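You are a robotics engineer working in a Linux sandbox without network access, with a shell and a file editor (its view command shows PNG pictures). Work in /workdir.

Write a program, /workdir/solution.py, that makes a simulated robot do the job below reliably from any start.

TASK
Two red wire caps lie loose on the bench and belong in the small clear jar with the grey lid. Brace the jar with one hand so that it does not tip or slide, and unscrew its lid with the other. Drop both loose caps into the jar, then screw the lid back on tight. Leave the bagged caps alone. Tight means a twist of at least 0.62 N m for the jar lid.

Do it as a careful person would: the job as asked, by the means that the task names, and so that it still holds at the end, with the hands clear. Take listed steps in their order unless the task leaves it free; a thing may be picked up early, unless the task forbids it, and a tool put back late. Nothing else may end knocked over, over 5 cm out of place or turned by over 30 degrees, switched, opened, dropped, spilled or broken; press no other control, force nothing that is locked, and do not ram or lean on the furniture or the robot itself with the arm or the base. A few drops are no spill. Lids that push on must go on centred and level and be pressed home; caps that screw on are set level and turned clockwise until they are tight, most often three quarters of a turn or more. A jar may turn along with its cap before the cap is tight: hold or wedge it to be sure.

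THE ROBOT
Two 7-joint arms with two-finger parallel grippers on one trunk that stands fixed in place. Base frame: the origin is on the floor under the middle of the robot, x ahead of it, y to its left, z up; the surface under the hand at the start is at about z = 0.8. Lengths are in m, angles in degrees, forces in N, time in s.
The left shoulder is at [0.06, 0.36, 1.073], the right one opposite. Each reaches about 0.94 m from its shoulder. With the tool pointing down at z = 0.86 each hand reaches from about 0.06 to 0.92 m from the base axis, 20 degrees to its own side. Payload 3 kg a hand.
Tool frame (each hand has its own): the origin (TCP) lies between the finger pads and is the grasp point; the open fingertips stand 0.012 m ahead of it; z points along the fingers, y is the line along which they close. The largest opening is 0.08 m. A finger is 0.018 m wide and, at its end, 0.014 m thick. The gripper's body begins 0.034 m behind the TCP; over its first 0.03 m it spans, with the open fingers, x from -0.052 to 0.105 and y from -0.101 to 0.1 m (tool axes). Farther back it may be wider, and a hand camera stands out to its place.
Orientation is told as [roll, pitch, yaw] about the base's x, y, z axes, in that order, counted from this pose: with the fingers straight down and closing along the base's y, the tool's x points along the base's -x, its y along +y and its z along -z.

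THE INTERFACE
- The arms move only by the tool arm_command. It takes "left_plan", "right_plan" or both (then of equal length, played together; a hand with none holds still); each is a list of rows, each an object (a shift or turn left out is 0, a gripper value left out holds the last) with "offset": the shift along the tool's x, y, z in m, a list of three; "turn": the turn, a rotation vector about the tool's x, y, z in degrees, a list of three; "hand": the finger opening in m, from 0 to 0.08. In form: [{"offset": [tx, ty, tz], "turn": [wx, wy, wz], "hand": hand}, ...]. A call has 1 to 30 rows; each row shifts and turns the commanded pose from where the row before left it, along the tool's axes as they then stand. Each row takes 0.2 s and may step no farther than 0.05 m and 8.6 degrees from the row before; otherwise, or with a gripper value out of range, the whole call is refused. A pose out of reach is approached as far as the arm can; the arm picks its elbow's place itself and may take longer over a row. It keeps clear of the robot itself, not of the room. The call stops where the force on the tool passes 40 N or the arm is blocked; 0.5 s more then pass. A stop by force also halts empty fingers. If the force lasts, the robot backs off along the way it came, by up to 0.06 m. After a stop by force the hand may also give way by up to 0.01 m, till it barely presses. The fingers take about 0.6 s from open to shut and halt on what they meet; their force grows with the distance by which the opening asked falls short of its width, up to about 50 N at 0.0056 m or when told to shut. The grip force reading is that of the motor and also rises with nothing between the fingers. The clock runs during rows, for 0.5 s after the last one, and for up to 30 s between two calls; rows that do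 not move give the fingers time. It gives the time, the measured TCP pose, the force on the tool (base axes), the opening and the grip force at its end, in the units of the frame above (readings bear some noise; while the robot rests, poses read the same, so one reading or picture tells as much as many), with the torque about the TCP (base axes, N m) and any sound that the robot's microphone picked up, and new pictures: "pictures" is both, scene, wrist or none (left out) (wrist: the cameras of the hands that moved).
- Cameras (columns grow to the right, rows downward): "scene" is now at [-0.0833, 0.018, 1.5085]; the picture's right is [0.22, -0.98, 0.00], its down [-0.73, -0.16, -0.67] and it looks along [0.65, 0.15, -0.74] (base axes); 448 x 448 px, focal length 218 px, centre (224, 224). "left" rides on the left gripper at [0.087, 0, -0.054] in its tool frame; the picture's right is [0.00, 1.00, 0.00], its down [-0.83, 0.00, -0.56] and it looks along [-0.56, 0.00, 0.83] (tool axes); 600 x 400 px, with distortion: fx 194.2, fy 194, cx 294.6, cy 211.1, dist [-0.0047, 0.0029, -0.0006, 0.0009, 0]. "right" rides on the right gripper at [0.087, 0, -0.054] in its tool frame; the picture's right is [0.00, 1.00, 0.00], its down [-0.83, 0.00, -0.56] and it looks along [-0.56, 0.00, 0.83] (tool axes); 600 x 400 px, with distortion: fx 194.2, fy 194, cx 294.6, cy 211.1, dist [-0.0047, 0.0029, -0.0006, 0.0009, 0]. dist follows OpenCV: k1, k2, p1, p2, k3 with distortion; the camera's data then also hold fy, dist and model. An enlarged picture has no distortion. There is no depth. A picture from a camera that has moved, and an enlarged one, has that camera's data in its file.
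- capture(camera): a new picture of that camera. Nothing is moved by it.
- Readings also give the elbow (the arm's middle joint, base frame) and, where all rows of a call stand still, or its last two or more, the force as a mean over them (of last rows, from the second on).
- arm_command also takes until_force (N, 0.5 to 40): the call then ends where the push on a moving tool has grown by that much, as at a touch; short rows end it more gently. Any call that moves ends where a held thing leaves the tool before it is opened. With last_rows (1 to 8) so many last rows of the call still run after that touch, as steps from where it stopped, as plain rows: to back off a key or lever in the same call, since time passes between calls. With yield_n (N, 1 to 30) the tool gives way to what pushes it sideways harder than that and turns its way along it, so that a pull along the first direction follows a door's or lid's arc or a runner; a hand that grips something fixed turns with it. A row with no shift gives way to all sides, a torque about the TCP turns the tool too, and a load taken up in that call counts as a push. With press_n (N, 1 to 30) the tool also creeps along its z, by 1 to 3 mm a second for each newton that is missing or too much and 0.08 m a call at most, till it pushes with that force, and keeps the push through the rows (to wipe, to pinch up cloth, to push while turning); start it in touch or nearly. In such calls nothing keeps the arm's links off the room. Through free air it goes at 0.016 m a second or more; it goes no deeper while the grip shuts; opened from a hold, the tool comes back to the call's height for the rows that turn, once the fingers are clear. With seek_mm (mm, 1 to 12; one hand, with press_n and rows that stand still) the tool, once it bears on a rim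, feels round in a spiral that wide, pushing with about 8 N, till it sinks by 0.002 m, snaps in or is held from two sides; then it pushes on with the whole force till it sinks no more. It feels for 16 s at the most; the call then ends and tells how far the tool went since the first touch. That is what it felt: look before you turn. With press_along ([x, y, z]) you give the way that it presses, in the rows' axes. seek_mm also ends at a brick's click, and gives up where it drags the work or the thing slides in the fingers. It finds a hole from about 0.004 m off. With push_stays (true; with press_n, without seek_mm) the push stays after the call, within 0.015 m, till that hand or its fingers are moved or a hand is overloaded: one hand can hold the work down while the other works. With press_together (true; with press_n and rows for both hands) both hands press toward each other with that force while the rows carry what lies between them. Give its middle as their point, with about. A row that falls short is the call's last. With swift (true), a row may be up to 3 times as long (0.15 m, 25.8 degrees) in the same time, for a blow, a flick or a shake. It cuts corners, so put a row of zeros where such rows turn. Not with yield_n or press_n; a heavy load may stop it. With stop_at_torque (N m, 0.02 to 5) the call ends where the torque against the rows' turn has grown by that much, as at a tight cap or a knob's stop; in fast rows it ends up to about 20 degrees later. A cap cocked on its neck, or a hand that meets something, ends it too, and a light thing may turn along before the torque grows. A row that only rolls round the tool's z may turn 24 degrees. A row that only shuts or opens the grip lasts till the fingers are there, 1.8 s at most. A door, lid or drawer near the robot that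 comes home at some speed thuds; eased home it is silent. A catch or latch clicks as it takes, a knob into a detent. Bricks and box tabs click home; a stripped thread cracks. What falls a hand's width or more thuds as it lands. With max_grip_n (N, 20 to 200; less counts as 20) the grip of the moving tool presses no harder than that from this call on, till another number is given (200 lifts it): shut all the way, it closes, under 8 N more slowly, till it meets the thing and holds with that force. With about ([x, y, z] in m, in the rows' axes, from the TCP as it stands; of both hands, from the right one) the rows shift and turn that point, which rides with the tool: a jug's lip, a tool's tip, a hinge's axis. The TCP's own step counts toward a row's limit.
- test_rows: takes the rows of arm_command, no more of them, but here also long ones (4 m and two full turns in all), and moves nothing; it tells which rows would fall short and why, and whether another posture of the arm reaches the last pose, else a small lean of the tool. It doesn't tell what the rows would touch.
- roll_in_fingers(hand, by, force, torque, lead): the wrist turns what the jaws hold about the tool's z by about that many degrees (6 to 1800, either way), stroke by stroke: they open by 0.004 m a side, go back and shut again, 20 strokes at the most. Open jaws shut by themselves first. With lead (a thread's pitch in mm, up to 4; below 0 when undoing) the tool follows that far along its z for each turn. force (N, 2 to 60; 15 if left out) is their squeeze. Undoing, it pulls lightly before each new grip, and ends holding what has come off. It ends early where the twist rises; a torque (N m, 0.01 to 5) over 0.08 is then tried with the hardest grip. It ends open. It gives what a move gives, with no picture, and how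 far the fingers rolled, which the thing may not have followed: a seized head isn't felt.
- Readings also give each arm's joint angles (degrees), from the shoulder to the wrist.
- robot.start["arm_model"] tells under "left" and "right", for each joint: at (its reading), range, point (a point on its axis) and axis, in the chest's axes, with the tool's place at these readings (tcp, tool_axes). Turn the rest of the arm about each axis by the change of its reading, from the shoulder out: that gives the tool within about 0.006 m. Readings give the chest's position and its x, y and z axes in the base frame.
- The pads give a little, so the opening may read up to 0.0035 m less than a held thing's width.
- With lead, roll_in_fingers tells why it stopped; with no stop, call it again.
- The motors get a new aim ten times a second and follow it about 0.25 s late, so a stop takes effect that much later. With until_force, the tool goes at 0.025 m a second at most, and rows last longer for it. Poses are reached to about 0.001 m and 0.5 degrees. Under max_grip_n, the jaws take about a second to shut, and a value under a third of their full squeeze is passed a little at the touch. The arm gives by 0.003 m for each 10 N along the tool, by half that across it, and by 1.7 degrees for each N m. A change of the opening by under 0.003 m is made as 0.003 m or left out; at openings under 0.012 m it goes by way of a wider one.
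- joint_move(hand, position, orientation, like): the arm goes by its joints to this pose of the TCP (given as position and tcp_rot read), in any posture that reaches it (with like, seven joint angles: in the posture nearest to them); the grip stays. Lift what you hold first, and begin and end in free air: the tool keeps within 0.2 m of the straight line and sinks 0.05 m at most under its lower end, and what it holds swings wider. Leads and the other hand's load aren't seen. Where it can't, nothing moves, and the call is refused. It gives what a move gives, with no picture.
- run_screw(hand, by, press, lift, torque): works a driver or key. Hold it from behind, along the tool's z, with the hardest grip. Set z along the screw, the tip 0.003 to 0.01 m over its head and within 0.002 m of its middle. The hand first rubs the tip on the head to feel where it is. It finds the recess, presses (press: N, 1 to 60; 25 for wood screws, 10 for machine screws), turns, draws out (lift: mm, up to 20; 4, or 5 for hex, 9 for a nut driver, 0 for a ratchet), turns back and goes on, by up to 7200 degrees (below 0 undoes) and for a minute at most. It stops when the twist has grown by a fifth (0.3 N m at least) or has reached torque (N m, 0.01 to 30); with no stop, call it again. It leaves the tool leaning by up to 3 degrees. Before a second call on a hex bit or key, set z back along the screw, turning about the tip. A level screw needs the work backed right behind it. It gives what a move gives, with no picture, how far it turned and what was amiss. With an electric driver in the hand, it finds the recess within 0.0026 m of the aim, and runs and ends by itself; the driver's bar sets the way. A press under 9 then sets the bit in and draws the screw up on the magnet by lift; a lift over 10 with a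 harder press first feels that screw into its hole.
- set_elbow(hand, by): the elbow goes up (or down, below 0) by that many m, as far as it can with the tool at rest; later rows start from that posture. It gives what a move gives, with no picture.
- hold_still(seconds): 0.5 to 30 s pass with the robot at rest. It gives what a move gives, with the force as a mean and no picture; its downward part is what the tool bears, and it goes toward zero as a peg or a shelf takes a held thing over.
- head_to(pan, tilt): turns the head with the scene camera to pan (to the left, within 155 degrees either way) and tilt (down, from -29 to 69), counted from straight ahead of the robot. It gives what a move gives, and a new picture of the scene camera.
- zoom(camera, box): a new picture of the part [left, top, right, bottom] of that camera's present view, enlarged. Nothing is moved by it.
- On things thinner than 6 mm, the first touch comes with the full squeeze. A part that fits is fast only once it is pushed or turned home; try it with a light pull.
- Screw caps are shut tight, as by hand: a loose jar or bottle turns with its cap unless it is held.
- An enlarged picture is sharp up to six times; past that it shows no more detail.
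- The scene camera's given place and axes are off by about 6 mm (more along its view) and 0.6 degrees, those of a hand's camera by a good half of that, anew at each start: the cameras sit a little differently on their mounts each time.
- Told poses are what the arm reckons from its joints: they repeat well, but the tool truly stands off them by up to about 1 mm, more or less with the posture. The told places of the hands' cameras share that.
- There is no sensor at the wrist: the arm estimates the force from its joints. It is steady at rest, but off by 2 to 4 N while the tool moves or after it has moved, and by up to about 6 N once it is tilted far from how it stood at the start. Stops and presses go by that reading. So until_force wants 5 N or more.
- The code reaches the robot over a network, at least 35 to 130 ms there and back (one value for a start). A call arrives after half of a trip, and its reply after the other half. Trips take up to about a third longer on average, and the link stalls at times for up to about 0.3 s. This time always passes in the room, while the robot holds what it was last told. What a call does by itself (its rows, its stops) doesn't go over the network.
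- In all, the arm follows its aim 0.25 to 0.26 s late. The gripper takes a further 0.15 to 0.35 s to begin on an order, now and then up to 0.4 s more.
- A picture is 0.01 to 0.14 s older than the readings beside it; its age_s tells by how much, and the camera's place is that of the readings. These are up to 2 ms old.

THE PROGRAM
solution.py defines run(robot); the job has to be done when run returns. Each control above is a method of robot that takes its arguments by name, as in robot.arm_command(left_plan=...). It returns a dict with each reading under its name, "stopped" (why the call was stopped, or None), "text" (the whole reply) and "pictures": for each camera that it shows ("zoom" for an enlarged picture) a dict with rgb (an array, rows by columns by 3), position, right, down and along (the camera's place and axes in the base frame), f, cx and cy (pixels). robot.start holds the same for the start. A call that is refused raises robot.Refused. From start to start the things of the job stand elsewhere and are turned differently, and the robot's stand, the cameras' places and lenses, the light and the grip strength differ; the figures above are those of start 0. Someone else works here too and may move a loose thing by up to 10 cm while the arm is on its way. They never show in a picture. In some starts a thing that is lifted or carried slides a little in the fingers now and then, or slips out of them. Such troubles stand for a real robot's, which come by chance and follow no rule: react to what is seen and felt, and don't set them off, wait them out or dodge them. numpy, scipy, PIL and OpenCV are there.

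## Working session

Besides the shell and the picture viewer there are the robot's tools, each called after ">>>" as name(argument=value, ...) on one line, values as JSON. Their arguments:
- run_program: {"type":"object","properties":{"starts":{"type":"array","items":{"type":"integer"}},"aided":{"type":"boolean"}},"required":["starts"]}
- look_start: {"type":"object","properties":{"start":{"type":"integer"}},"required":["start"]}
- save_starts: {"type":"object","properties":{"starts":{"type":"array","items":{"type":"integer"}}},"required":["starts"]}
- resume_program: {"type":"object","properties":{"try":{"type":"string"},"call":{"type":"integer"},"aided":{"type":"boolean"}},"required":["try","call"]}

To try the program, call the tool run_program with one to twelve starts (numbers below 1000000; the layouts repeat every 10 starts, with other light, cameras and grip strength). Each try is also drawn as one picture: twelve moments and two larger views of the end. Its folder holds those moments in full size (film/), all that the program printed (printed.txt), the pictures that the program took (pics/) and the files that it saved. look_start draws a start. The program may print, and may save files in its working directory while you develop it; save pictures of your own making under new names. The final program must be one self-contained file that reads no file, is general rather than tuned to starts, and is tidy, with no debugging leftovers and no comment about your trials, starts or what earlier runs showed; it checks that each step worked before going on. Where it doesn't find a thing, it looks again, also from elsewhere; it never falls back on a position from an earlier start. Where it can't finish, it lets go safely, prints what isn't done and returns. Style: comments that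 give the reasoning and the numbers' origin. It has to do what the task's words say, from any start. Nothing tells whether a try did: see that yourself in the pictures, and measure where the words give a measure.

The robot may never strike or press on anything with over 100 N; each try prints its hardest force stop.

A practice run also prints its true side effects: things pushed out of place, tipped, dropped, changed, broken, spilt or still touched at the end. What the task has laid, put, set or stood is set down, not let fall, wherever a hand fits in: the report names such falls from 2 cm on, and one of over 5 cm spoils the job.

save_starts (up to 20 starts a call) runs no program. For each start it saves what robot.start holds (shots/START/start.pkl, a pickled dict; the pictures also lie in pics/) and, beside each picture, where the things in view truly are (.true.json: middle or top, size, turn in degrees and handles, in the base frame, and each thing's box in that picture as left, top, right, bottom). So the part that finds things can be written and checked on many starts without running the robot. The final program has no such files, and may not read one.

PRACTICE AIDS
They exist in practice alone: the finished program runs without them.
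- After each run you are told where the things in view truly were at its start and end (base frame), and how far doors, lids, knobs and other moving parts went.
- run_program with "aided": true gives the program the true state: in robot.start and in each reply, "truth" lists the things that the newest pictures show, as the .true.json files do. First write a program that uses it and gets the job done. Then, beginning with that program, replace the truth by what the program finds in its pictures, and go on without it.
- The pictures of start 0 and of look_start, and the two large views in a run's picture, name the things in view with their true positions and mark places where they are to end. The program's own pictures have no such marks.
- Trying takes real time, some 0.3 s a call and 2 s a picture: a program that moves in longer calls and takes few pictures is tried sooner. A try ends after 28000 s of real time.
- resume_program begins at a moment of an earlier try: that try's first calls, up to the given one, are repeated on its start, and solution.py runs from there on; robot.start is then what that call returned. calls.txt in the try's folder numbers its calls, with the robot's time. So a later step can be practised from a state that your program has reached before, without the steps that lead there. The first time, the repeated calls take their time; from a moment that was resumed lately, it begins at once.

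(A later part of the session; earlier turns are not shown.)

View /workdir/dev/o.png

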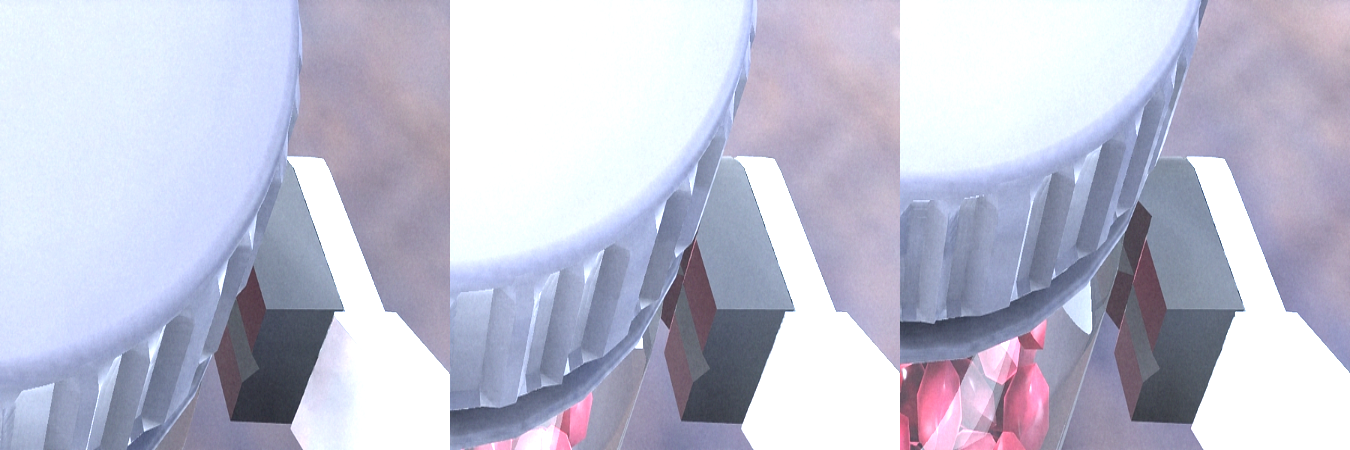

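```bash
cd /workdir && wc -l src/*.py && cat src/a_head.py src/b_view.py
```

```text
  281 src/a_head.py
  195 src/b2_find.py
  141 src/b_view.py
  157 src/c_plan.py
  628 src/d_job.py
 1402 total
"""Put two loose wire caps into the clear jar and screw its lid back on.

One hand grips the jar from the side while the other unscrews the lid from
above, in short strokes, and lays it on the bench. The caps are then carried
into the jar one by one, the jar is braced again, and the lid is set on and
turned tight. Everything is found with the hand cameras, which first measure
their own mounting error against the grain of the bench.

Lengths are in m, angles in degrees. A pose is (position, rotation matrix) of
the TCP in the base frame. "Heading" is a direction in the bench's plane,
counted from the base's x towards its y.
"""
import warnings
from collections import namedtuple
from itertools import combinations, product

import cv2
import numpy as np
from scipy.optimize import least_squares
from scipy.spatial.transform import Rotation

HANDS = ("left", "right")
SIDE = {"left": 1, "right": -1}
OTHER = {"left": "right", "right": "left"}
UP = np.array([0.0, 0.0, 1.0])

# The bench and the things on it, as measured; heights are over the floor.
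BENCH = 0.800
WORK_X = (0.32, 1.02)        # from the front rail to the row of pumps
WORK_Y = (-0.48, 0.68)       # the bagged caps lie further to the right
MIDDLE = (0.64, 0.0)         # of what both hands reach
CORDS_X = 0.88               # cords hang over the bench a few cm behind this
JAR_R = 0.036                # jar and lid are equally wide
LID_H = 0.0135
RIM = BENCH + 0.098          # the open jar's mouth
LID_TOP = BENCH + 0.1015     # the lid's top when it is screwed home
RING_Z = BENCH + 0.084       # the grey ring that stays on the open jar's neck
CAP_R, CAP_H = 0.0055, 0.022
LOOSE_CAPS = 2

PITCH = 0.0033 / 360         # the lid's rise for each degree
THREAD = 270                 # degrees from tight to free
# The twist to screw it to, in N m: the 0.62 asked for, plus twice the 0.15 to
# 0.2 by which an arm misjudges it, and still under the 1.2 that it comes with.
TIGHT = 1.0

# What shows of lid and ring in a picture, as circles: each a radius and a height.
LID = ((0.0357, 0.0),)       # the edge of its top
RING = ((0.0329, 0.0006), (0.0354, -0.0015))

# How the hands hold the jar. The bracing hand lies almost level, camera up,
# 9 mm over the bench with its lowest part. Its camera then stands beside the
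# lid, so the lid hand leans away from it and keeps within 38 degrees of
# facing it, which leaves over 10 mm between the two hands.
BRACE_Z = BENCH + 0.058
BRACE_TILT = 3.0
BRACE_SHORT = 0.006          # TCP short of the axis: the palm is 0.034 behind it
LID_LEAN = 25.0
LID_GRIP = 0.003             # TCP over the lid's top: the tips end above its skirt
SWING = 38.0
OPEN = 0.08
CAP_OPENING = 0.04           # takes a cap whichever way it lies

MARGIN = 0.006               # kept from obstacles, whose places are known to about 4 mm
MOUTH_Z = RIM + 0.07         # from here a hand's camera sees the whole ring past a held cap
HOVER_Z = LID_TOP + LID_GRIP + 0.024     # a held lid clears the rim by 14 mm
TRAVEL_Z = BENCH + 0.23      # clear of the jar even if a joint move sinks 0.05
TOUCH = 6                    # N; just over the arm's own error of 2 to 4 N
BUMP = 12                    # N; ends a move that should have touched nothing

# The round things: the shape to look for and its height, the TCP's height to
# grip it from above, and how high it is carried. The jar is barely lifted, so
# that it stays upright if it slips; the lid is carried over the caps.
Round = namedtuple("Round", "name shape z grip lift")
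LYING_LID = Round("lid", LID, BENCH + LID_H, BENCH + LID_H + LID_GRIP, 0.035)
SHUT_JAR = Round("jar", LID, LID_TOP, LID_TOP - 0.002, 0.008)
OPEN_JAR = Round("jar", RING, RING_Z, RIM - 0.002, 0.008)

# Where the left hand looks over the bench from: x, y, z, yaw and lean; the
# right hand mirrors it. The first, where it rests, shows nearly all of it. The
# others show the front, the back, the side, and what lies behind the jar.
LOOKOUTS = ((0.48, 0.33, BENCH + 0.30, -15, 15), (0.46, 0.18, TRAVEL_Z, -20, -20), (0.68, 0.12, TRAVEL_Z, 0, 15),
            (0.60, 0.38, TRAVEL_Z, 50, 10), (0.72, 0.26, TRAVEL_Z, -110, 0))


class Trouble(Exception):
    """A step failed in a way that trying again will not mend."""


    """Things are not as planned: free the hands, look, and plan anew."""


# ---------------------------------------------------------------- geometry

def heading(angle):
    return np.array([np.cos(np.radians(angle)), np.sin(np.radians(angle)), 0.0])


def bearing(start, end):
    return float(np.degrees(np.arctan2(end[1] - start[1], end[0] - start[0])))


def at_height(place, z):
    return np.array([place[0], place[1], z], float)


def apart(a, b):
    """Distance in the bench's plane."""
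    return float(np.hypot(a[0] - b[0], a[1] - b[1]))


def askew(one, other):
    """The angle between two lines with these headings, 0 to 90."""
    return abs((one - other + 90) % 180 - 90)


def spin(axis, angle):
    """Rotation by angle about a unit axis (Rodrigues' formula)."""
    x, y, z = axis
    cross = np.array([[0, -z, y], [z, 0, -x], [-y, x, 0]])
    angle = np.radians(angle)
    return np.eye(3) + np.sin(angle) * cross + (1 - np.cos(angle)) * cross @ cross


def turn_vector(rotation):
    return Rotation.from_matrix(rotation).as_rotvec()


FINGERS_DOWN = np.diag([-1.0, 1.0, -1.0])


def from_above(yaw, lean=0.0):
    """Fingers down and leaning towards the heading yaw, the camera behind them."""
    return spin(UP, yaw) @ spin((0, 1, 0), -lean) @ FINGERS_DOWN


def from_side(yaw):
    """Fingers almost level along the heading yaw, the camera on top."""
    return from_above(yaw + 180, BRACE_TILT - 90)


def lookout(hand, x, y, z, yaw, lean):
    return np.array([x, SIDE[hand] * y, z]), from_above(SIDE[hand] * yaw, lean)


def between(start, end, share):
    """The pose part of the way along the straight line between two poses."""
    turn = Rotation.from_rotvec(share * turn_vector(start[1].T @ end[1]))
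    return start[0] + share * (end[0] - start[0]), start[1] @ turn.as_matrix()


def steps_between(start, end, shift, turn):
    angle = np.degrees(np.linalg.norm(turn_vector(start[1].T @ end[1])))
    return int(np.ceil(max(np.linalg.norm(end[0] - start[0]) / shift, angle / turn, 1)))


def block(corners, y_from, y_to):
    """Points 8 mm apart in a prism over four (x, z) corners, given in two pairs."""
    a, b, c, d = np.array(corners, float)
    sizes = (max(np.linalg.norm(b - a), np.linalg.norm(d - c)), np.linalg.norm(c - a), abs(y_to - y_from))
    s, t, w = (g.ravel() for g in np.meshgrid(*(np.linspace(0, 1, int(n / 0.008) + 2) for n in sizes)))
    shell = (s % 1 == 0) | (t % 1 == 0) | (w % 1 == 0)
    s, t, w = s[shell, None], t[shell, None], w[shell]
    xz = (1 - t) * ((1 - s) * a + s * b) + t * ((1 - s) * c + s * d)
    return np.column_stack([xz[:, 0], y_from + w * (y_to - y_from), xz[:, 1]])


# The hand in its tool frame, measured in pictures of it: the tapered body, the
# box on its back, the camera, and the last link with its handle.
HAND_SHELL = np.vstack([
    block([(-0.019, -0.035), (0.019, -0.035), (-0.030, -0.100), (0.030, -0.100)], -0.102, 0.102),
    block([(-0.052, -0.048), (-0.028, -0.048), (-0.052, -0.088), (-0.028, -0.088)], -0.018, 0.018),
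    block([(0.091, -0.036), (0.105, -0.058), (0.069, -0.050), (0.083, -0.072)], -0.013, 0.013),
    block([(-0.046, -0.110), (0.046, -0.110), (-0.046, -0.250), (0.046, -0.250)], -0.035, 0.035),
    block([(-0.034, -0.110), (0.034, -0.110), (-0.034, -0.150), (0.034, -0.150)], -0.085, 0.085),
])

# Where the white stripe along an open finger ends, on the side that faces the camera.
STRIPE_END = np.array([0.009, 0.0518, 0.0096])

Post = namedtuple("Post", "place radius top")    # an obstacle, as an upright cylinder


def hand_points(pose, opening):
    fingers = [block([(-0.009, front), (0.009, front), (-0.009, back), (0.009, back)],
                     side * opening / 2, side * (opening / 2 + thick))
               for side in (1, -1) for front, back, thick in ((0.012, -0.008, 0.014), (-0.014, -0.035, 0.027))]
    return np.vstack([HAND_SHELL, *fingers]) @ pose[1].T + pose[0]


def room(points, posts):
    """The least distance from the points to any of the obstacles."""
    gaps = [np.maximum(np.hypot(*(points[:, :2] - post.place[:2]).T) - post.radius,
                       points[:, 2] - post.top).min() for post in posts]
    return min(gaps, default=1.0)


# -------------------------------------------------------------- kinematics

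class Arm:
    """One arm's kinematics, to tell beforehand which poses it can work in."""

    # Rough postures from which the solver starts: fingers down, and level.
    DOWN = (0, 0, 0, 115, 0, 60, 0)
    LEVEL = (5, 45, 28, 105, 120, 55, 15)

    def __init__(self, start, hand):
        model = start["arm_model"][hand]
        chest, axes = np.array(start["chest position"]), np.array(start["chest axes"]).T
        self.zero = np.array(model["at"])
        self.points = np.array(model["point"]) @ axes.T + chest
        self.axes = np.array(model["axis"]) @ axes.T
        self.axes /= np.linalg.norm(self.axes, axis=1, keepdims=True)
        self.tool = axes @ model["tcp"] + chest, axes @ np.array(model["tool_axes"]).T
        self.shoulder = self.points[0]
        self.low, self.high = np.array(model["range"]).T + [[8], [-8]]
        self.low[3] = 42        # the elbow is straight at 27, and weak near that

    def forward(self, joints):
        """The tool's pose, and a point on each joint's axis with that axis."""
        turn, shift, points, axes = np.eye(3), np.zeros(3), [], []
        for point, axis, angle in zip(self.points, self.axes, joints - self.zero):
            points.append(turn @ point + shift)
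            axes.append(turn @ axis)
            turn = turn @ spin(axis, angle)
            shift = points[-1] - turn @ point
        return (turn @ self.tool[0] + shift, turn @ self.tool[1]), np.array(points), np.array(axes)

    def solve(self, pose, joints, settle=0):
        """Joint angles for a pose, near the given ones, or None.

        For the first `settle` rounds the spare freedom is used to draw the
        joints away from their limits.
        """
        joints = np.array(joints, float)
        middle, half = (self.low + self.high) / 2, (self.high - self.low) / 2
        for count in range(settle + 25):
            (position, rotation), points, axes = self.forward(joints)
            error = np.r_[pose[0] - position, 0.3 * turn_vector(pose[1] @ rotation.T)]
            if count >= settle and np.linalg.norm(error) < 5e-4:
                return joints
            jacobian = np.vstack([np.cross(axes, position - points).T, 0.3 * axes.T])
            inverse = jacobian.T @ np.linalg.inv(jacobian @ jacobian.T + 2e-4 * np.eye(6))
            step = inverse @ error
            if count < settle:
                step -= (np.eye(7) - inverse @ jacobian) @ (0.1 * ((joints - middle) / half) ** 5)
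            step *= min(1.0, 0.3 / max(np.abs(step).max(), 1e-9))
            joints = np.clip(joints + np.degrees(step), self.low, self.high)
        return None

    def posture(self, pose):
        """A comfortable posture for a pose, whatever the arm does now, or None."""
        if pose[1][2, 2] > -0.3:
            return self.solve(pose, self.LEVEL, settle=20)
        side = np.sign(self.shoulder[1])
        outward = bearing(self.shoulder, pose[0])
        roll = side * (bearing((0, 0), -pose[1][:, 0]) - outward)
        roll = (roll - self.low[6] + 24) % 360 + self.low[6] - 24
        return self.solve(pose, self.DOWN + np.array([-side * outward, 0, 0, 0, 0, 0, roll]), settle=12)

    def follow(self, joints, poses):
        """The postures at poses that are reached in turn along straight lines, or None."""
        postures = []
        for pose in poses:
            if joints is None:
                return None
            start = self.forward(joints)[0]
            count = steps_between(start, pose, 0.08, 25)
            for index in range(count):
                joints = self.solve(between(start, pose, (index + 1) / count), joints)
                if joints is None:
                    return None
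            postures.append(joints)
        return postures

    def spine(self, joints):
        """Points along the middle of the upper arm, forearm and wrist."""
        (position, rotation), points, _ = self.forward(joints)
        knots = [points[1], points[3], points[4], position - 0.207 * rotation[:, 2], position - 0.15 * rotation[:, 2]]
        return np.vstack([np.linspace(a, b, 8) for a, b in zip(knots, knots[1:])])


# ------------------------------------------------------------------ seeing

class View:
    """A hand camera's picture, with the camera's place.

    That place is reckoned from the hand's pose and the camera's mount on it: a
    shift and a rotation vector in the tool's axes.
    """

    def __init__(self, picture, pose, mount):
        self.rgb = np.asarray(picture["rgb"], np.float32)
        self.pose = pose
        # The told centre counts from the picture's corner, OpenCV's from the first pixel's middle.
        self.lens = np.array([[picture["f"], 0, picture["cx"] - 0.5],
                              [0, picture.get("fy", picture["f"]), picture["cy"] - 0.5], [0, 0, 1]], float)
        self.dist = np.array(picture.get("dist", np.zeros(5)), float)
        self.mount(mount)

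    def mount(self, mount):
        self.position = self.pose[0] + self.pose[1] @ mount[:3]
        self.axes = self.pose[1] @ Rotation.from_rotvec(mount[3:]).as_matrix()

    def pixels(self, points):
        """Where points appear; those behind the camera fall far outside."""
        local = (np.asarray(points) - self.position) @ self.axes
        x, y = (np.clip(local[..., k] / np.maximum(local[..., 2], 1e-6), -2.5, 2.5) for k in (0, 1))
        k1, k2, p1, p2, k3 = self.dist
        rr = x * x + y * y
        scale = 1 + rr * (k1 + rr * (k2 + rr * k3))
        u = x * scale + 2 * p1 * x * y + p2 * (rr + 2 * x * x)
        v = y * scale + 2 * p2 * x * y + p1 * (rr + 2 * y * y)
        return np.stack([u * self.lens[0, 0] + self.lens[0, 2], v * self.lens[1, 1] + self.lens[1, 2]], -1)

    def points(self, pixels, z):
        """The points at height z that appear at these pixels."""
        flat = cv2.undistortPoints(np.array(pixels, float).reshape(-1, 1, 2), self.lens, self.dist)[:, 0]
        rays = np.column_stack([flat, np.ones(len(flat))]) @ self.axes.T
        return self.position + rays * ((z - self.position[2]) / np.minimum(rays[:, 2], -1e-3))[:, None]

    def sample(self, image, points):
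        """An image of this view, read at a two-dimensional array of points."""
        return cv2.remap(image, self.pixels(points).astype(np.float32), None, cv2.INTER_LINEAR,
                         borderMode=cv2.BORDER_CONSTANT)


def told_mount(picture, pose):
    axes = np.column_stack([picture["right"], picture["down"], picture["along"]])
    return np.r_[(picture["position"] - pose[0]) @ pose[1], turn_vector(pose[1].T @ axes)]


def grid(centre, z, reach, cell):
    """Level points round a centre; rows run along x and columns along y."""
    span = np.arange(-round(reach / cell), round(reach / cell) + 1) * cell
    x, y = np.meshgrid(centre[0] + span, centre[1] + span, indexing="ij")
    return np.stack([x, y, np.full_like(x, z)], -1)


def peak(scores):
    """The highest score and its (row, column), refined by parabolas; None at the border."""
    row, column = np.unravel_index(scores.argmax(), scores.shape)
    if not (0 < row < scores.shape[0] - 1 and 0 < column < scores.shape[1] - 1):
        return None
    sides = scores[row - 1:row + 2, column], scores[row, column - 1:column + 2]
    return scores[row, column], np.array([row, column]) + [(a - c) / (2 * (a - 2 * b + c) - 1e-12) for a, b, c in sides]


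def grain_matches(views):
    """Spots of the bench's grain seen twice: (view, view, pixels in one, pixels in the other)."""
    cell, half, search = 0.001, 20, 14       # the told places differ by up to about 12 mm
    points = grid(views[0].pose[0], BENCH, 0.22, cell)
    grains, clear = [], []
    for view in views:
        flat = np.log(view.sample(view.rgb.mean(axis=2), points) + 10)
        grains.append(cv2.GaussianBlur(flat, (0, 0), 1.0) - cv2.GaussianBlur(flat, (0, 0), 6.0))
        usable = np.zeros(view.rgb.shape[:2], np.uint8)
        usable[3:int(view.lens[1, 2] + 0.2 * view.lens[1, 1]), 3:-3] = 1     # above the fingers
        clear.append(cv2.erode(view.sample(usable, points), np.ones((2 * half + search,) * 2, np.uint8)))
    matches, span = [], range(half + search, len(points) - half - search, half)
    for one, other in combinations(range(len(views)), 2):
        spots = []
        for row, column in product(span, span):
            if clear[one][row, column] and clear[other][row, column]:
                patch, around = (grains[index][row - size:row + size + 1, column - size:column + size + 1]
                                 for index, size in ((one, half), (other, half + search)))
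                best = peak(cv2.matchTemplate(around, patch, cv2.TM_CCOEFF_NORMED))
                if best is not None and best[0] > 0.6:
                    spots.append([points[row, column], points[row, column] + np.r_[best[1] - search, 0] * cell])
        if spots:
            spots = np.array(spots)
            matches.append((views[one], views[other], views[one].pixels(spots[:, 0]), views[other].pixels(spots[:, 1])))
    return matches


def stripe_ends(views):
    """The ends of the open fingers' white stripes: their true places and their pixels in the first view."""
    cell, inside, reach, pose = 0.0003, 8, 55, views[0].pose
    # The darkest of the pictures keeps the fingers and loses what glares behind them.
    darkest = np.log(np.min([view.rgb.min(axis=2) for view in views], axis=0) + 10)
    pattern = np.zeros((41, 41), np.float32)
    pattern[:21, 20 - inside:21 + inside] = 1       # 5 mm wide, and ending in the pattern's middle
    pattern = cv2.GaussianBlur(pattern, (0, 0), 2)
    z, y = np.mgrid[-reach:reach + 1, -reach:reach + 1] * cell
    ends = []
    for side in (1, -1):
        end = STRIPE_END * (1, side, 1)
        near = (end + np.stack([0 * y, y, z], -1)) @ pose[1].T + pose[0]
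        best = peak(cv2.matchTemplate(views[0].sample(darkest, near), pattern, cv2.TM_CCOEFF_NORMED))
        if best is not None and best[0] > 0.7:
            seen = end + np.r_[0, best[1][::-1] + 20 - reach] * cell
            ends.append((pose[1] @ end + pose[0], views[0].pixels(pose[1] @ seen + pose[0])))
    return ends


def fit_mount(views, told):
    """A camera's true mount, from views of the bench from several sides; None if unsure.

    The bench's grain tells how the camera is turned, the fingertips where it sits.
    """
    spread = np.r_[[0.005] * 3, [np.radians(0.4)] * 3]     # about how far off the told mount is
    mount = told

    def gaps(mount):
        for view in views:
            view.mount(mount)
        return np.vstack([one.points(here, BENCH) - other.points(there, BENCH) for one, other, here, there in matches])

    def misfit(mount):
        # Cauchy's loss for the grain, since things stand on the bench. The
        # fingertips weigh more: all grain in a view shares the arm's error.
        grain = gaps(mount)[:, :2].ravel() / 0.0005
        tips = [(views[0].pixels(place) - pixel) / 0.05 for place, pixel in ends]
        return np.r_[np.sign(grain) * np.sqrt(np.log1p(grain ** 2)), np.ravel(tips), (mount - told) / spread]

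    for _ in range(2):      # the second round matches pictures that already nearly agree
        matches, ends = grain_matches(views), stripe_ends(views)
        if not matches or len(ends) < 2:
            return None
        mount = least_squares(misfit, mount, x_scale=spread).x
    return mount if np.sum(np.linalg.norm(gaps(mount), axis=1) < 0.0015) > 60 else None
```

```bash
cd /workdir && cat src/b2_find.py
```

```text
class Fit(namedtuple("Fit", "score middle tilt")):
    """Where an outline was found; the tilt is the x and y of a rotation vector."""

    @property
    def slant(self):
        return np.degrees(np.linalg.norm(self.tilt))


SURE = 0.5      # a true outline scores 0.55 to 0.95, even between the fingers; chance stays under 0.48


def outline(view, shape, middle, tilt=(0.0, 0.0)):
    """The pixels of a shape's circles and their normals, for one place or an array of places."""
    angles = np.radians(np.arange(0, 360, 5))
    circles = np.array([np.column_stack([radius * np.cos(angles), radius * np.sin(angles), height + 0 * angles])
                        for radius, height in shape]) @ Rotation.from_rotvec([*tilt, 0]).as_matrix().T
    pixels = view.pixels(np.asarray(middle)[..., None, None, :] + circles)
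    along = np.roll(pixels, 1, axis=-2) - np.roll(pixels, -1, axis=-2)
    normals = along[..., ::-1] * (1, -1) / (np.linalg.norm(along, axis=-1, keepdims=True) + 1e-9)
    flat = pixels.shape[:-3] + (-1, 2)
    return pixels.reshape(flat), normals.reshape(flat)


class Edges:
    """The colour edges in a view, for fitting circles to them."""

    def __init__(self, view, blur=1.0):
        self.view = view
        dy, dx = np.gradient(cv2.GaussianBlur(np.log(view.rgb + 20), (0, 0), blur), axis=(0, 1))
        self.products = np.dstack([(a * b).sum(axis=2) for a, b in ((dx, dx), (dx, dy), (dy, dy))])
        self.floor = 8 * np.percentile(self.products[..., 0] + self.products[..., 2], 20)    # above the noise

    def slopes(self, pixels, normals):
        """The squared slopes of the colours across an outline and along it."""
        rows = pixels.reshape(-1, pixels.shape[-2], 2).astype(np.float32)
        products = cv2.remap(self.products, rows, None, cv2.INTER_LINEAR)
        xx, xy, yy = products.reshape(-1, 3).T.reshape(3, *pixels.shape[:-1])
        across = xx * normals[..., 0] ** 2 + 2 * xy * normals[..., 0] * normals[..., 1] + yy * normals[..., 1] ** 2
        return across, xx + yy - across

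    def score(self, shape, middle, tilt=(0.0, 0.0)):
        """1 for a clean edge all round, 0 for none."""
        across, along = self.slopes(*outline(self.view, shape, middle, tilt))
        return ((across - along) / (across + along + self.floor)).mean(axis=-1)

    def search(self, shape, places, tilt=(0.0, 0.0)):
        """The place with the best score."""
        places = places.reshape(-1, 3)
        parts = np.array_split(places, len(places) // 2000 + 1)
        return places[np.concatenate([self.score(shape, part, tilt) for part in parts]).argmax()]

    def plain(self, fit):
        """Whether a lid's outline is filled by a plain top.

        Under 8 % of a lid shows edges, and over 28 % of the jar's open mouth.
        """
        inside = [(radius, 0) for radius in (0.008, 0.014, 0.020, 0.025, 0.029)]
        across, along = self.slopes(*outline(self.view, inside, fit.middle, fit.tilt))
        return np.mean(across + along > 3 * self.floor) < 0.18

    def refine(self, shape, middle, tilt=(0.0, 0.0), free=2):
        """Draw an outline onto the sharpest edges near it; `free` counts from x, y, z and the two tilts."""
        state, steps = np.r_[middle, tilt], np.arange(-2.5, 2.6, 0.25)

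        def misfit(values):
            moved = np.r_[values, state[free:]]
            return ((outline(self.view, shape, moved[:3], moved[3:])[0] - edges) * normals).sum(axis=1)

        for _ in range(free + 1):
            pixels, normals = outline(self.view, shape, state[:3], state[3:])
            strength = self.slopes(pixels + steps[:, None, None] * normals, normals)[0]
            weight = np.maximum(strength - 0.6 * strength.max(axis=0), 0) + 1e-12
            edges = pixels + (steps @ weight / weight.sum(axis=0))[:, None] * normals
            state[:free] = least_squares(misfit, state[:free], x_scale=[1e-3, 1e-3, 1e-3, 0.03, 0.03][:free],
                                         loss="cauchy", f_scale=0.4).x
        return Fit(float(self.score(shape, state[:3], state[3:])), state[:3], state[3:])


def box(centre, reach, cell, lifts):
    """Grids round a centre, lifted by each of these amounts."""
    return np.array([grid(centre, centre[2] + lift, reach, cell) for lift in lifts])


def find_round(view, thing, guess):
    """The middle of a Round thing's outline within 2 cm of a guess, or None; good to 1 or 2 mm from 0.2 m."""
    edges, middle = Edges(view), at_height(guess, thing.z)
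    cell = 1.5 * np.linalg.norm(middle - view.position) / view.lens[0, 0]       # one and a half pixels
    # The height is left free, as the camera's own is off by up to 3 mm.
    fit = edges.refine(thing.shape, edges.search(thing.shape, box(middle, 0.02, cell, (-0.002, 0, 0.002))), free=3)
    return fit.middle if fit.score > SURE and abs(fit.middle[2] - thing.z) < 0.008 else None


def find_lid(views, jar):
    """The lid's place anywhere on the bench, to about 3 mm, or None."""
    places = grid((np.mean(WORK_X), np.mean(WORK_Y)), LYING_LID.z, np.ptp(WORK_Y) / 2, 0.003)
    places = places[in_work(places) & (np.linalg.norm((places - jar)[..., :2], axis=-1) > 1.8 * JAR_R)]
    best = max((edges.refine(LID, edges.search(LID, places)) for edges in map(Edges, views)), key=lambda fit: fit.score)
    # On the dark bench the lid scores over 0.85, and a roll of tape up to 0.63.
    return at_height(best.middle, 0) if best.score > 0.7 else None


def find_lid_close(view, guess):
    """The Fit of a lid near the camera, or None.

    It is sought where it should be, then tipped every way, then as far off as
    it can lie on the jar.
    """
    sharp, soft = Edges(view), Edges(view, 2.0)
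    level, any_tilt = [np.zeros(2)], np.radians(list(product(range(-24, 25, 6), repeat=2)))
    best = Fit(0, None, None)
    for edges, reach, cell, tilts in ((sharp, 0.005, 0.001, level), (soft, 0.018, 0.002, any_tilt),
                                      (soft, JAR_R, 0.002, level)):
        places = box(guess, reach, cell, np.arange(-0.004, min(reach, 0.014), cell))
        starts = [(edges.search(LID, places, tilt), tilt) for tilt in tilts]
        for middle, tilt in sorted(starts, key=lambda start: -edges.score(LID, *start))[:6]:
            rough = edges.refine(LID, middle, tilt, free=5)
            tipped = sharp.refine(LID, rough.middle, rough.tilt, free=5)
            # A free tilt gains up to 0.11 even on a level lid, by following other edges.
            for fit in (sharp.refine(LID, middle, free=3), tipped._replace(score=tipped.score - 0.12)):
                if fit.score > best.score and fit.slant < 30 and apart(fit.middle, middle) < 0.01 and sharp.plain(fit):
                    best = fit
        if best.score > SURE - 0.05:
            break
    return best if best.score > SURE - 0.15 else None       # round a plain top, a fainter edge will do


def in_work(places):
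    x, y = places[..., 0], places[..., 1]
    return (WORK_X[0] < x) & (x < WORK_X[1]) & (WORK_Y[0] < y) & (y < WORK_Y[1])


def red_patches(view, z):
    """The red things on the bench, taken to be at height z: their pixels and the area that they show."""
    smooth = np.log(cv2.GaussianBlur(view.rgb, (0, 0), 0.7) + 8)
    red = smooth[..., 0] - smooth[..., 1]
    red -= np.median(red)       # takes out the camera's cast; caps then read 0.6 to 1, the bench under 0.3
    count, labels = cv2.connectedComponents((red > 0.38).astype(np.uint8))
    for label in range(1, count):
        pixels = np.argwhere(labels == label)[:, ::-1]
        place = view.points(pixels.mean(axis=0), z)[0]
        if in_work(place) and red[labels == label].max() > 0.5:
            depth = (place - view.position) @ view.axes[:, 2]
            yield pixels, len(pixels) * depth ** 3 / view.lens[0, 0] ** 2 / np.linalg.norm(place - view.position)


def find_jar(views):
    """The jar's place to about 5 mm, or None. The heap of caps in it shows 25 to 33 square cm."""
    z = BENCH + 0.017
    heaps = [(area, view.points(pixels.mean(axis=0), z)[0]) for view in views for pixels, area in red_patches(view, z)]
    area, place = max(heaps, key=lambda heap: heap[0], default=(0, None))
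    return at_height(place, 0) if area > 0.0018 else None


Cap = namedtuple("Cap", "place axis")    # axis: a lying cap's heading; None if it stands, or seems to


def find_caps(views, jar):
    """The loose caps, each as the nearest camera sees it.

    A cap shows 1.3 to 3 square cm and the red snips of sleeve under 0.8.
    """
    found, z = [], BENCH + CAP_H / 2
    for view in views:
        for pixels, area in red_patches(view, z):
            sight = [view.points(pixels.mean(axis=0), height)[0] for height in np.linspace(BENCH, RIM, 8)]
            if not 1.0e-4 < area < 6e-4 or min(apart(point, jar) for point in sight) < JAR_R:
                continue
            # Laid onto the bench, a standing cap's picture points away from the camera.
            points = view.points(pixels, z)[:, :2]
            place = at_height(points.mean(axis=0), 0)
            sizes, ways = np.linalg.eigh(np.cov(points.T))
            axis = bearing((0, 0), ways[:, 1])
            cap = Cap(place, None)
            if sizes[1] > 2 * sizes[0] and askew(axis, bearing(view.position, place)) > 20:
                cap = Cap(at_height(view.points(pixels, BENCH + CAP_R).mean(axis=0), 0), axis)
            found.append((np.linalg.norm(view.position - at_height(place, z)), view, cap))
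    kept = []
    for _, view, cap in sorted(found, key=lambda item: item[0]):
        # From afar a lying cap is misplaced by up to 15 mm, so two views may differ by twice that.
        if all(apart(cap.place, other.place) > (0.012 if view is source else 0.03) for source, other in kept):
            kept.append((view, cap))
    return [cap for _, cap in kept]


def bare(views, spot):
    """Whether some view shows nothing but bench within 5 cm of a spot."""
    points = grid(spot, BENCH, 0.05, 0.0025)
    for view in views:
        colours = np.log(view.sample(view.rgb, points) + 10)
        # The grain stays within a factor of about 1.4, glare included; rails and things do not.
        if np.mean(np.abs(colours - np.median(colours, axis=(0, 1))).max(axis=2) > 0.4) < 0.01 and colours.min() > 2.5:
            return True
    return False
```

```bash
cd /workdir && cat src/c_plan.py
```

```text
# ---------------------------------------------------------------- planning

class Hold(namedtuple("Hold", "brace yaw near far")):
    """A way for both hands to work at the jar.

    The hand `brace` points along the heading yaw. The other one swings from
    `near` degrees towards its own shoulder to `far` degrees the other way.
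    """

    @property
    def turner(self):
        return OTHER[self.brace]

    @property
    def swing(self):
        """The lid hand's yaw at the clockwise and at the anticlockwise end of a stroke."""
        side = SIDE[self.turner]
        return sorted(self.yaw + 180 + side * angle for angle in (self.near, -self.far))

    def brace_pose(self, jar, back=BRACE_SHORT, z=BRACE_Z):
        return at_height(jar, z) - back * heading(self.yaw), from_side(self.yaw)

    def lid_pose(self, jar, z, yaw=None):
        """The lid hand on the jar's axis; without a yaw, in the middle of its swing."""
        return at_height(jar, z), from_above(np.mean(self.swing) if yaw is None else yaw, LID_LEAN)

    def aside(self, jar, z):
        """The lid hand a lid's width from the jar, on the side away from the bracing hand."""
        position, rotation = self.lid_pose(jar, z)
        return position - 0.085 * heading(np.mean(self.swing)), rotation

    def posts(self, jar):
        """The bracing hand as obstacles: its fingers round the jar, and its body and wrist."""
        return [Post(jar, JAR_R + 0.027, RIM), Post(jar - 0.13 * heading(self.yaw), 0.14, BENCH + 0.25)]


def plan_hold(arms, jar, posts, fars=(30.0, 15.0, 0.0)):
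    """The best Hold for a jar at this place among these obstacles, or None."""
    for far in fars:        # long strokes first, short ones at the edge of reach
        found = []
        for brace in HANDS:
            # Pointing straight away from its shoulder, a level hand would need
            # half a turn of the forearm; 25 to 65 degrees inwards it needs less.
            for inwards in (25, 35, 45, 55, 65):
                hold = Hold(brace, bearing(arms[brace].shoulder, jar) - SIDE[brace] * inwards, SWING, far)
                ease = rate_hold(arms, hold, jar, posts)
                if ease is not None:
                    found.append((ease, hold))
        if found:
            return max(found)[1]
    return None


def rate_hold(arms, hold, jar, posts):
    """How far the joints stay from their limits in a Hold; None if it cannot be done."""
    holder, turner = arms[hold.brace], arms[hold.turner]
    way_in = [hold.brace_pose(jar, back) for back in (0.09, 0.06, 0.03, BRACE_SHORT)]
    if room(np.vstack([hand_points(pose, OPEN) for pose in way_in]), posts) < MARGIN:
        return None
    bracing = holder.follow(holder.posture(hold.brace_pose(jar, 0.13, TRAVEL_Z)), way_in[::3])
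    if bracing is None:
        return None
    strokes = [hold.lid_pose(jar, LID_TOP + LID_GRIP, yaw) for yaw in hold.swing]
    turning = turner.follow(turner.posture(hold.aside(jar, TRAVEL_Z)), [hold.lid_pose(jar, HOVER_Z), *strokes * 2])
    if turning is None:
        return None
    # The links are about 0.06 thick in radius: they must clear the bench, the cords and each other.
    spine = holder.spine(bracing[-1])
    others = np.vstack([turner.spine(joints) for joints in turning])
    if (holder.forward(bracing[-1])[1][4, 2] < BRACE_Z + 0.03 or others[:, 0].max() > CORDS_X - 0.04
            or np.linalg.norm(spine[:, None] - others[None], axis=2).min() < 0.16):
        return None
    return min(np.minimum(joints - arm.low, arm.high - joints).min()
               for arm, postures in ((holder, bracing), (turner, turning)) for joints in postures)


# How to come down on a thing: the hand, its rotation, and the arm's posture at travelling height.
Reach = namedtuple("Reach", "hand rotation joints")


def fits(pose, opening, posts):
    """Whether a hand in this pose clears the obstacles, the bench and the cords."""
    points = hand_points(pose, opening)
    high = points[points[:, 2] > BENCH + 0.08]
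    return (room(points, posts) > MARGIN and points[:len(HAND_SHELL), 2].min() > BENCH + MARGIN
            and high[:, 0].max() < max(CORDS_X + 0.02, pose[0][0] + 0.04))


def leaning(outward, leans, across=None):
    """Rotations from above, the upright ones that face outward from the shoulder first.

    With `across`, those that close within 15 degrees of square to that heading
    come before all others.
    """
    yaws = np.r_[np.arange(-180, 180, 15), [] if across is None else [across, across + 180]]
    options = [(0 if across is None else max(askew(yaw, across), 15),
                abs(lean) * 5 + abs((yaw - outward + 180) % 360 - 180), yaw, lean) for lean in leans for yaw in yaws]
    return [from_above(yaw, lean) for *_, yaw, lean in sorted(options)]


def nearest_first(arms, place):
    return sorted(arms.items(), key=lambda item: apart(item[1].shoulder, place))


def cap_pose(place, rotation):
    """The pose to grip a cap in: the lowest corner of the fingertips 2 mm over the bench."""
    return at_height(place, BENCH + 0.002 + np.abs(rotation[2]) @ (0.009, 0, 0.012)), rotation


def plan_cap(arms, cap, jar, posts):
    """The Reach for a cap and the rotation in which to let it go over the jar, or None."""
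    for hand, arm in nearest_first(arms, cap.place):
        for drop in leaning(bearing(arm.shoulder, jar), (0, 15, 30)):
            mouth = [(at_height(jar, z), drop) for z in (MOUTH_Z, RIM)]
            if arm.follow(arm.posture(mouth[0]), mouth) is not None:
                break
        else:
            continue
        for rotation in leaning(bearing(arm.shoulder, cap.place), (0, 15, -30, -45, -60), cap.axis):
            pose = cap_pose(cap.place, rotation)
            if fits(pose, CAP_OPENING, posts):
                joints = arm.posture((at_height(cap.place, TRAVEL_Z), rotation))
                if arm.follow(joints, [pose, (at_height(cap.place, MOUTH_Z), rotation), *mouth]) is not None:
                    return Reach(hand, rotation, joints), drop
    return None


def plan_lid(arms, hold, jar, place, posts):
    """The Reach in which the lid hand lays the lid at a place, or takes it up from there; or None."""
    arm, start = arms[hold.turner], hold.aside(jar, HOVER_Z)
    joints = arm.posture(hold.aside(jar, TRAVEL_Z))
    for swing in (0, 30, 60, -30, 90, -60):
        rotation = from_above(np.mean(hold.swing) + SIDE[hold.turner] * swing, LID_LEAN)
        over, down, up = ((at_height(place, z), rotation) for z in (HOVER_Z, LYING_LID.grip, TRAVEL_Z))
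        if all(fits(pose, OPEN, posts + hold.posts(jar)) for pose in (between(start, over, 0.5), down)):
            postures = arm.follow(joints, [start, over, down, up])
            if postures is not None:
                return Reach(hold.turner, rotation, postures[-1])
    return None


def plan_shift(arms, thing, start, end, posts):
    """The Reach for carrying a Round thing straight from start to end without turning it, or None."""
    way = np.linspace(at_height(start, thing.grip), at_height(end, thing.grip), 9)
    # Its underside keeps 15 mm from what it cannot pass over, or at least comes no nearer.
    taller = [post for post in posts if post.top > BENCH + thing.lift - MARGIN]
    if room(np.linspace(start, end, 30), taller) < min(JAR_R + 0.015, room(start[None], taller) - 0.001):
        return None
    for hand, arm in nearest_first(arms, (start + end) / 2):
        for rotation in leaning(bearing(arm.shoulder, start), (0, -30, -45, -60)):
            if all(fits((position, rotation), OPEN, posts) for position in way):
                joints = arm.posture((at_height(start, TRAVEL_Z), rotation))
                if arm.follow(joints, [(at, rotation) for at in (way[0], way[-1], at_height(end, TRAVEL_Z))]):
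                    return Reach(hand, rotation, joints)
    return None
```

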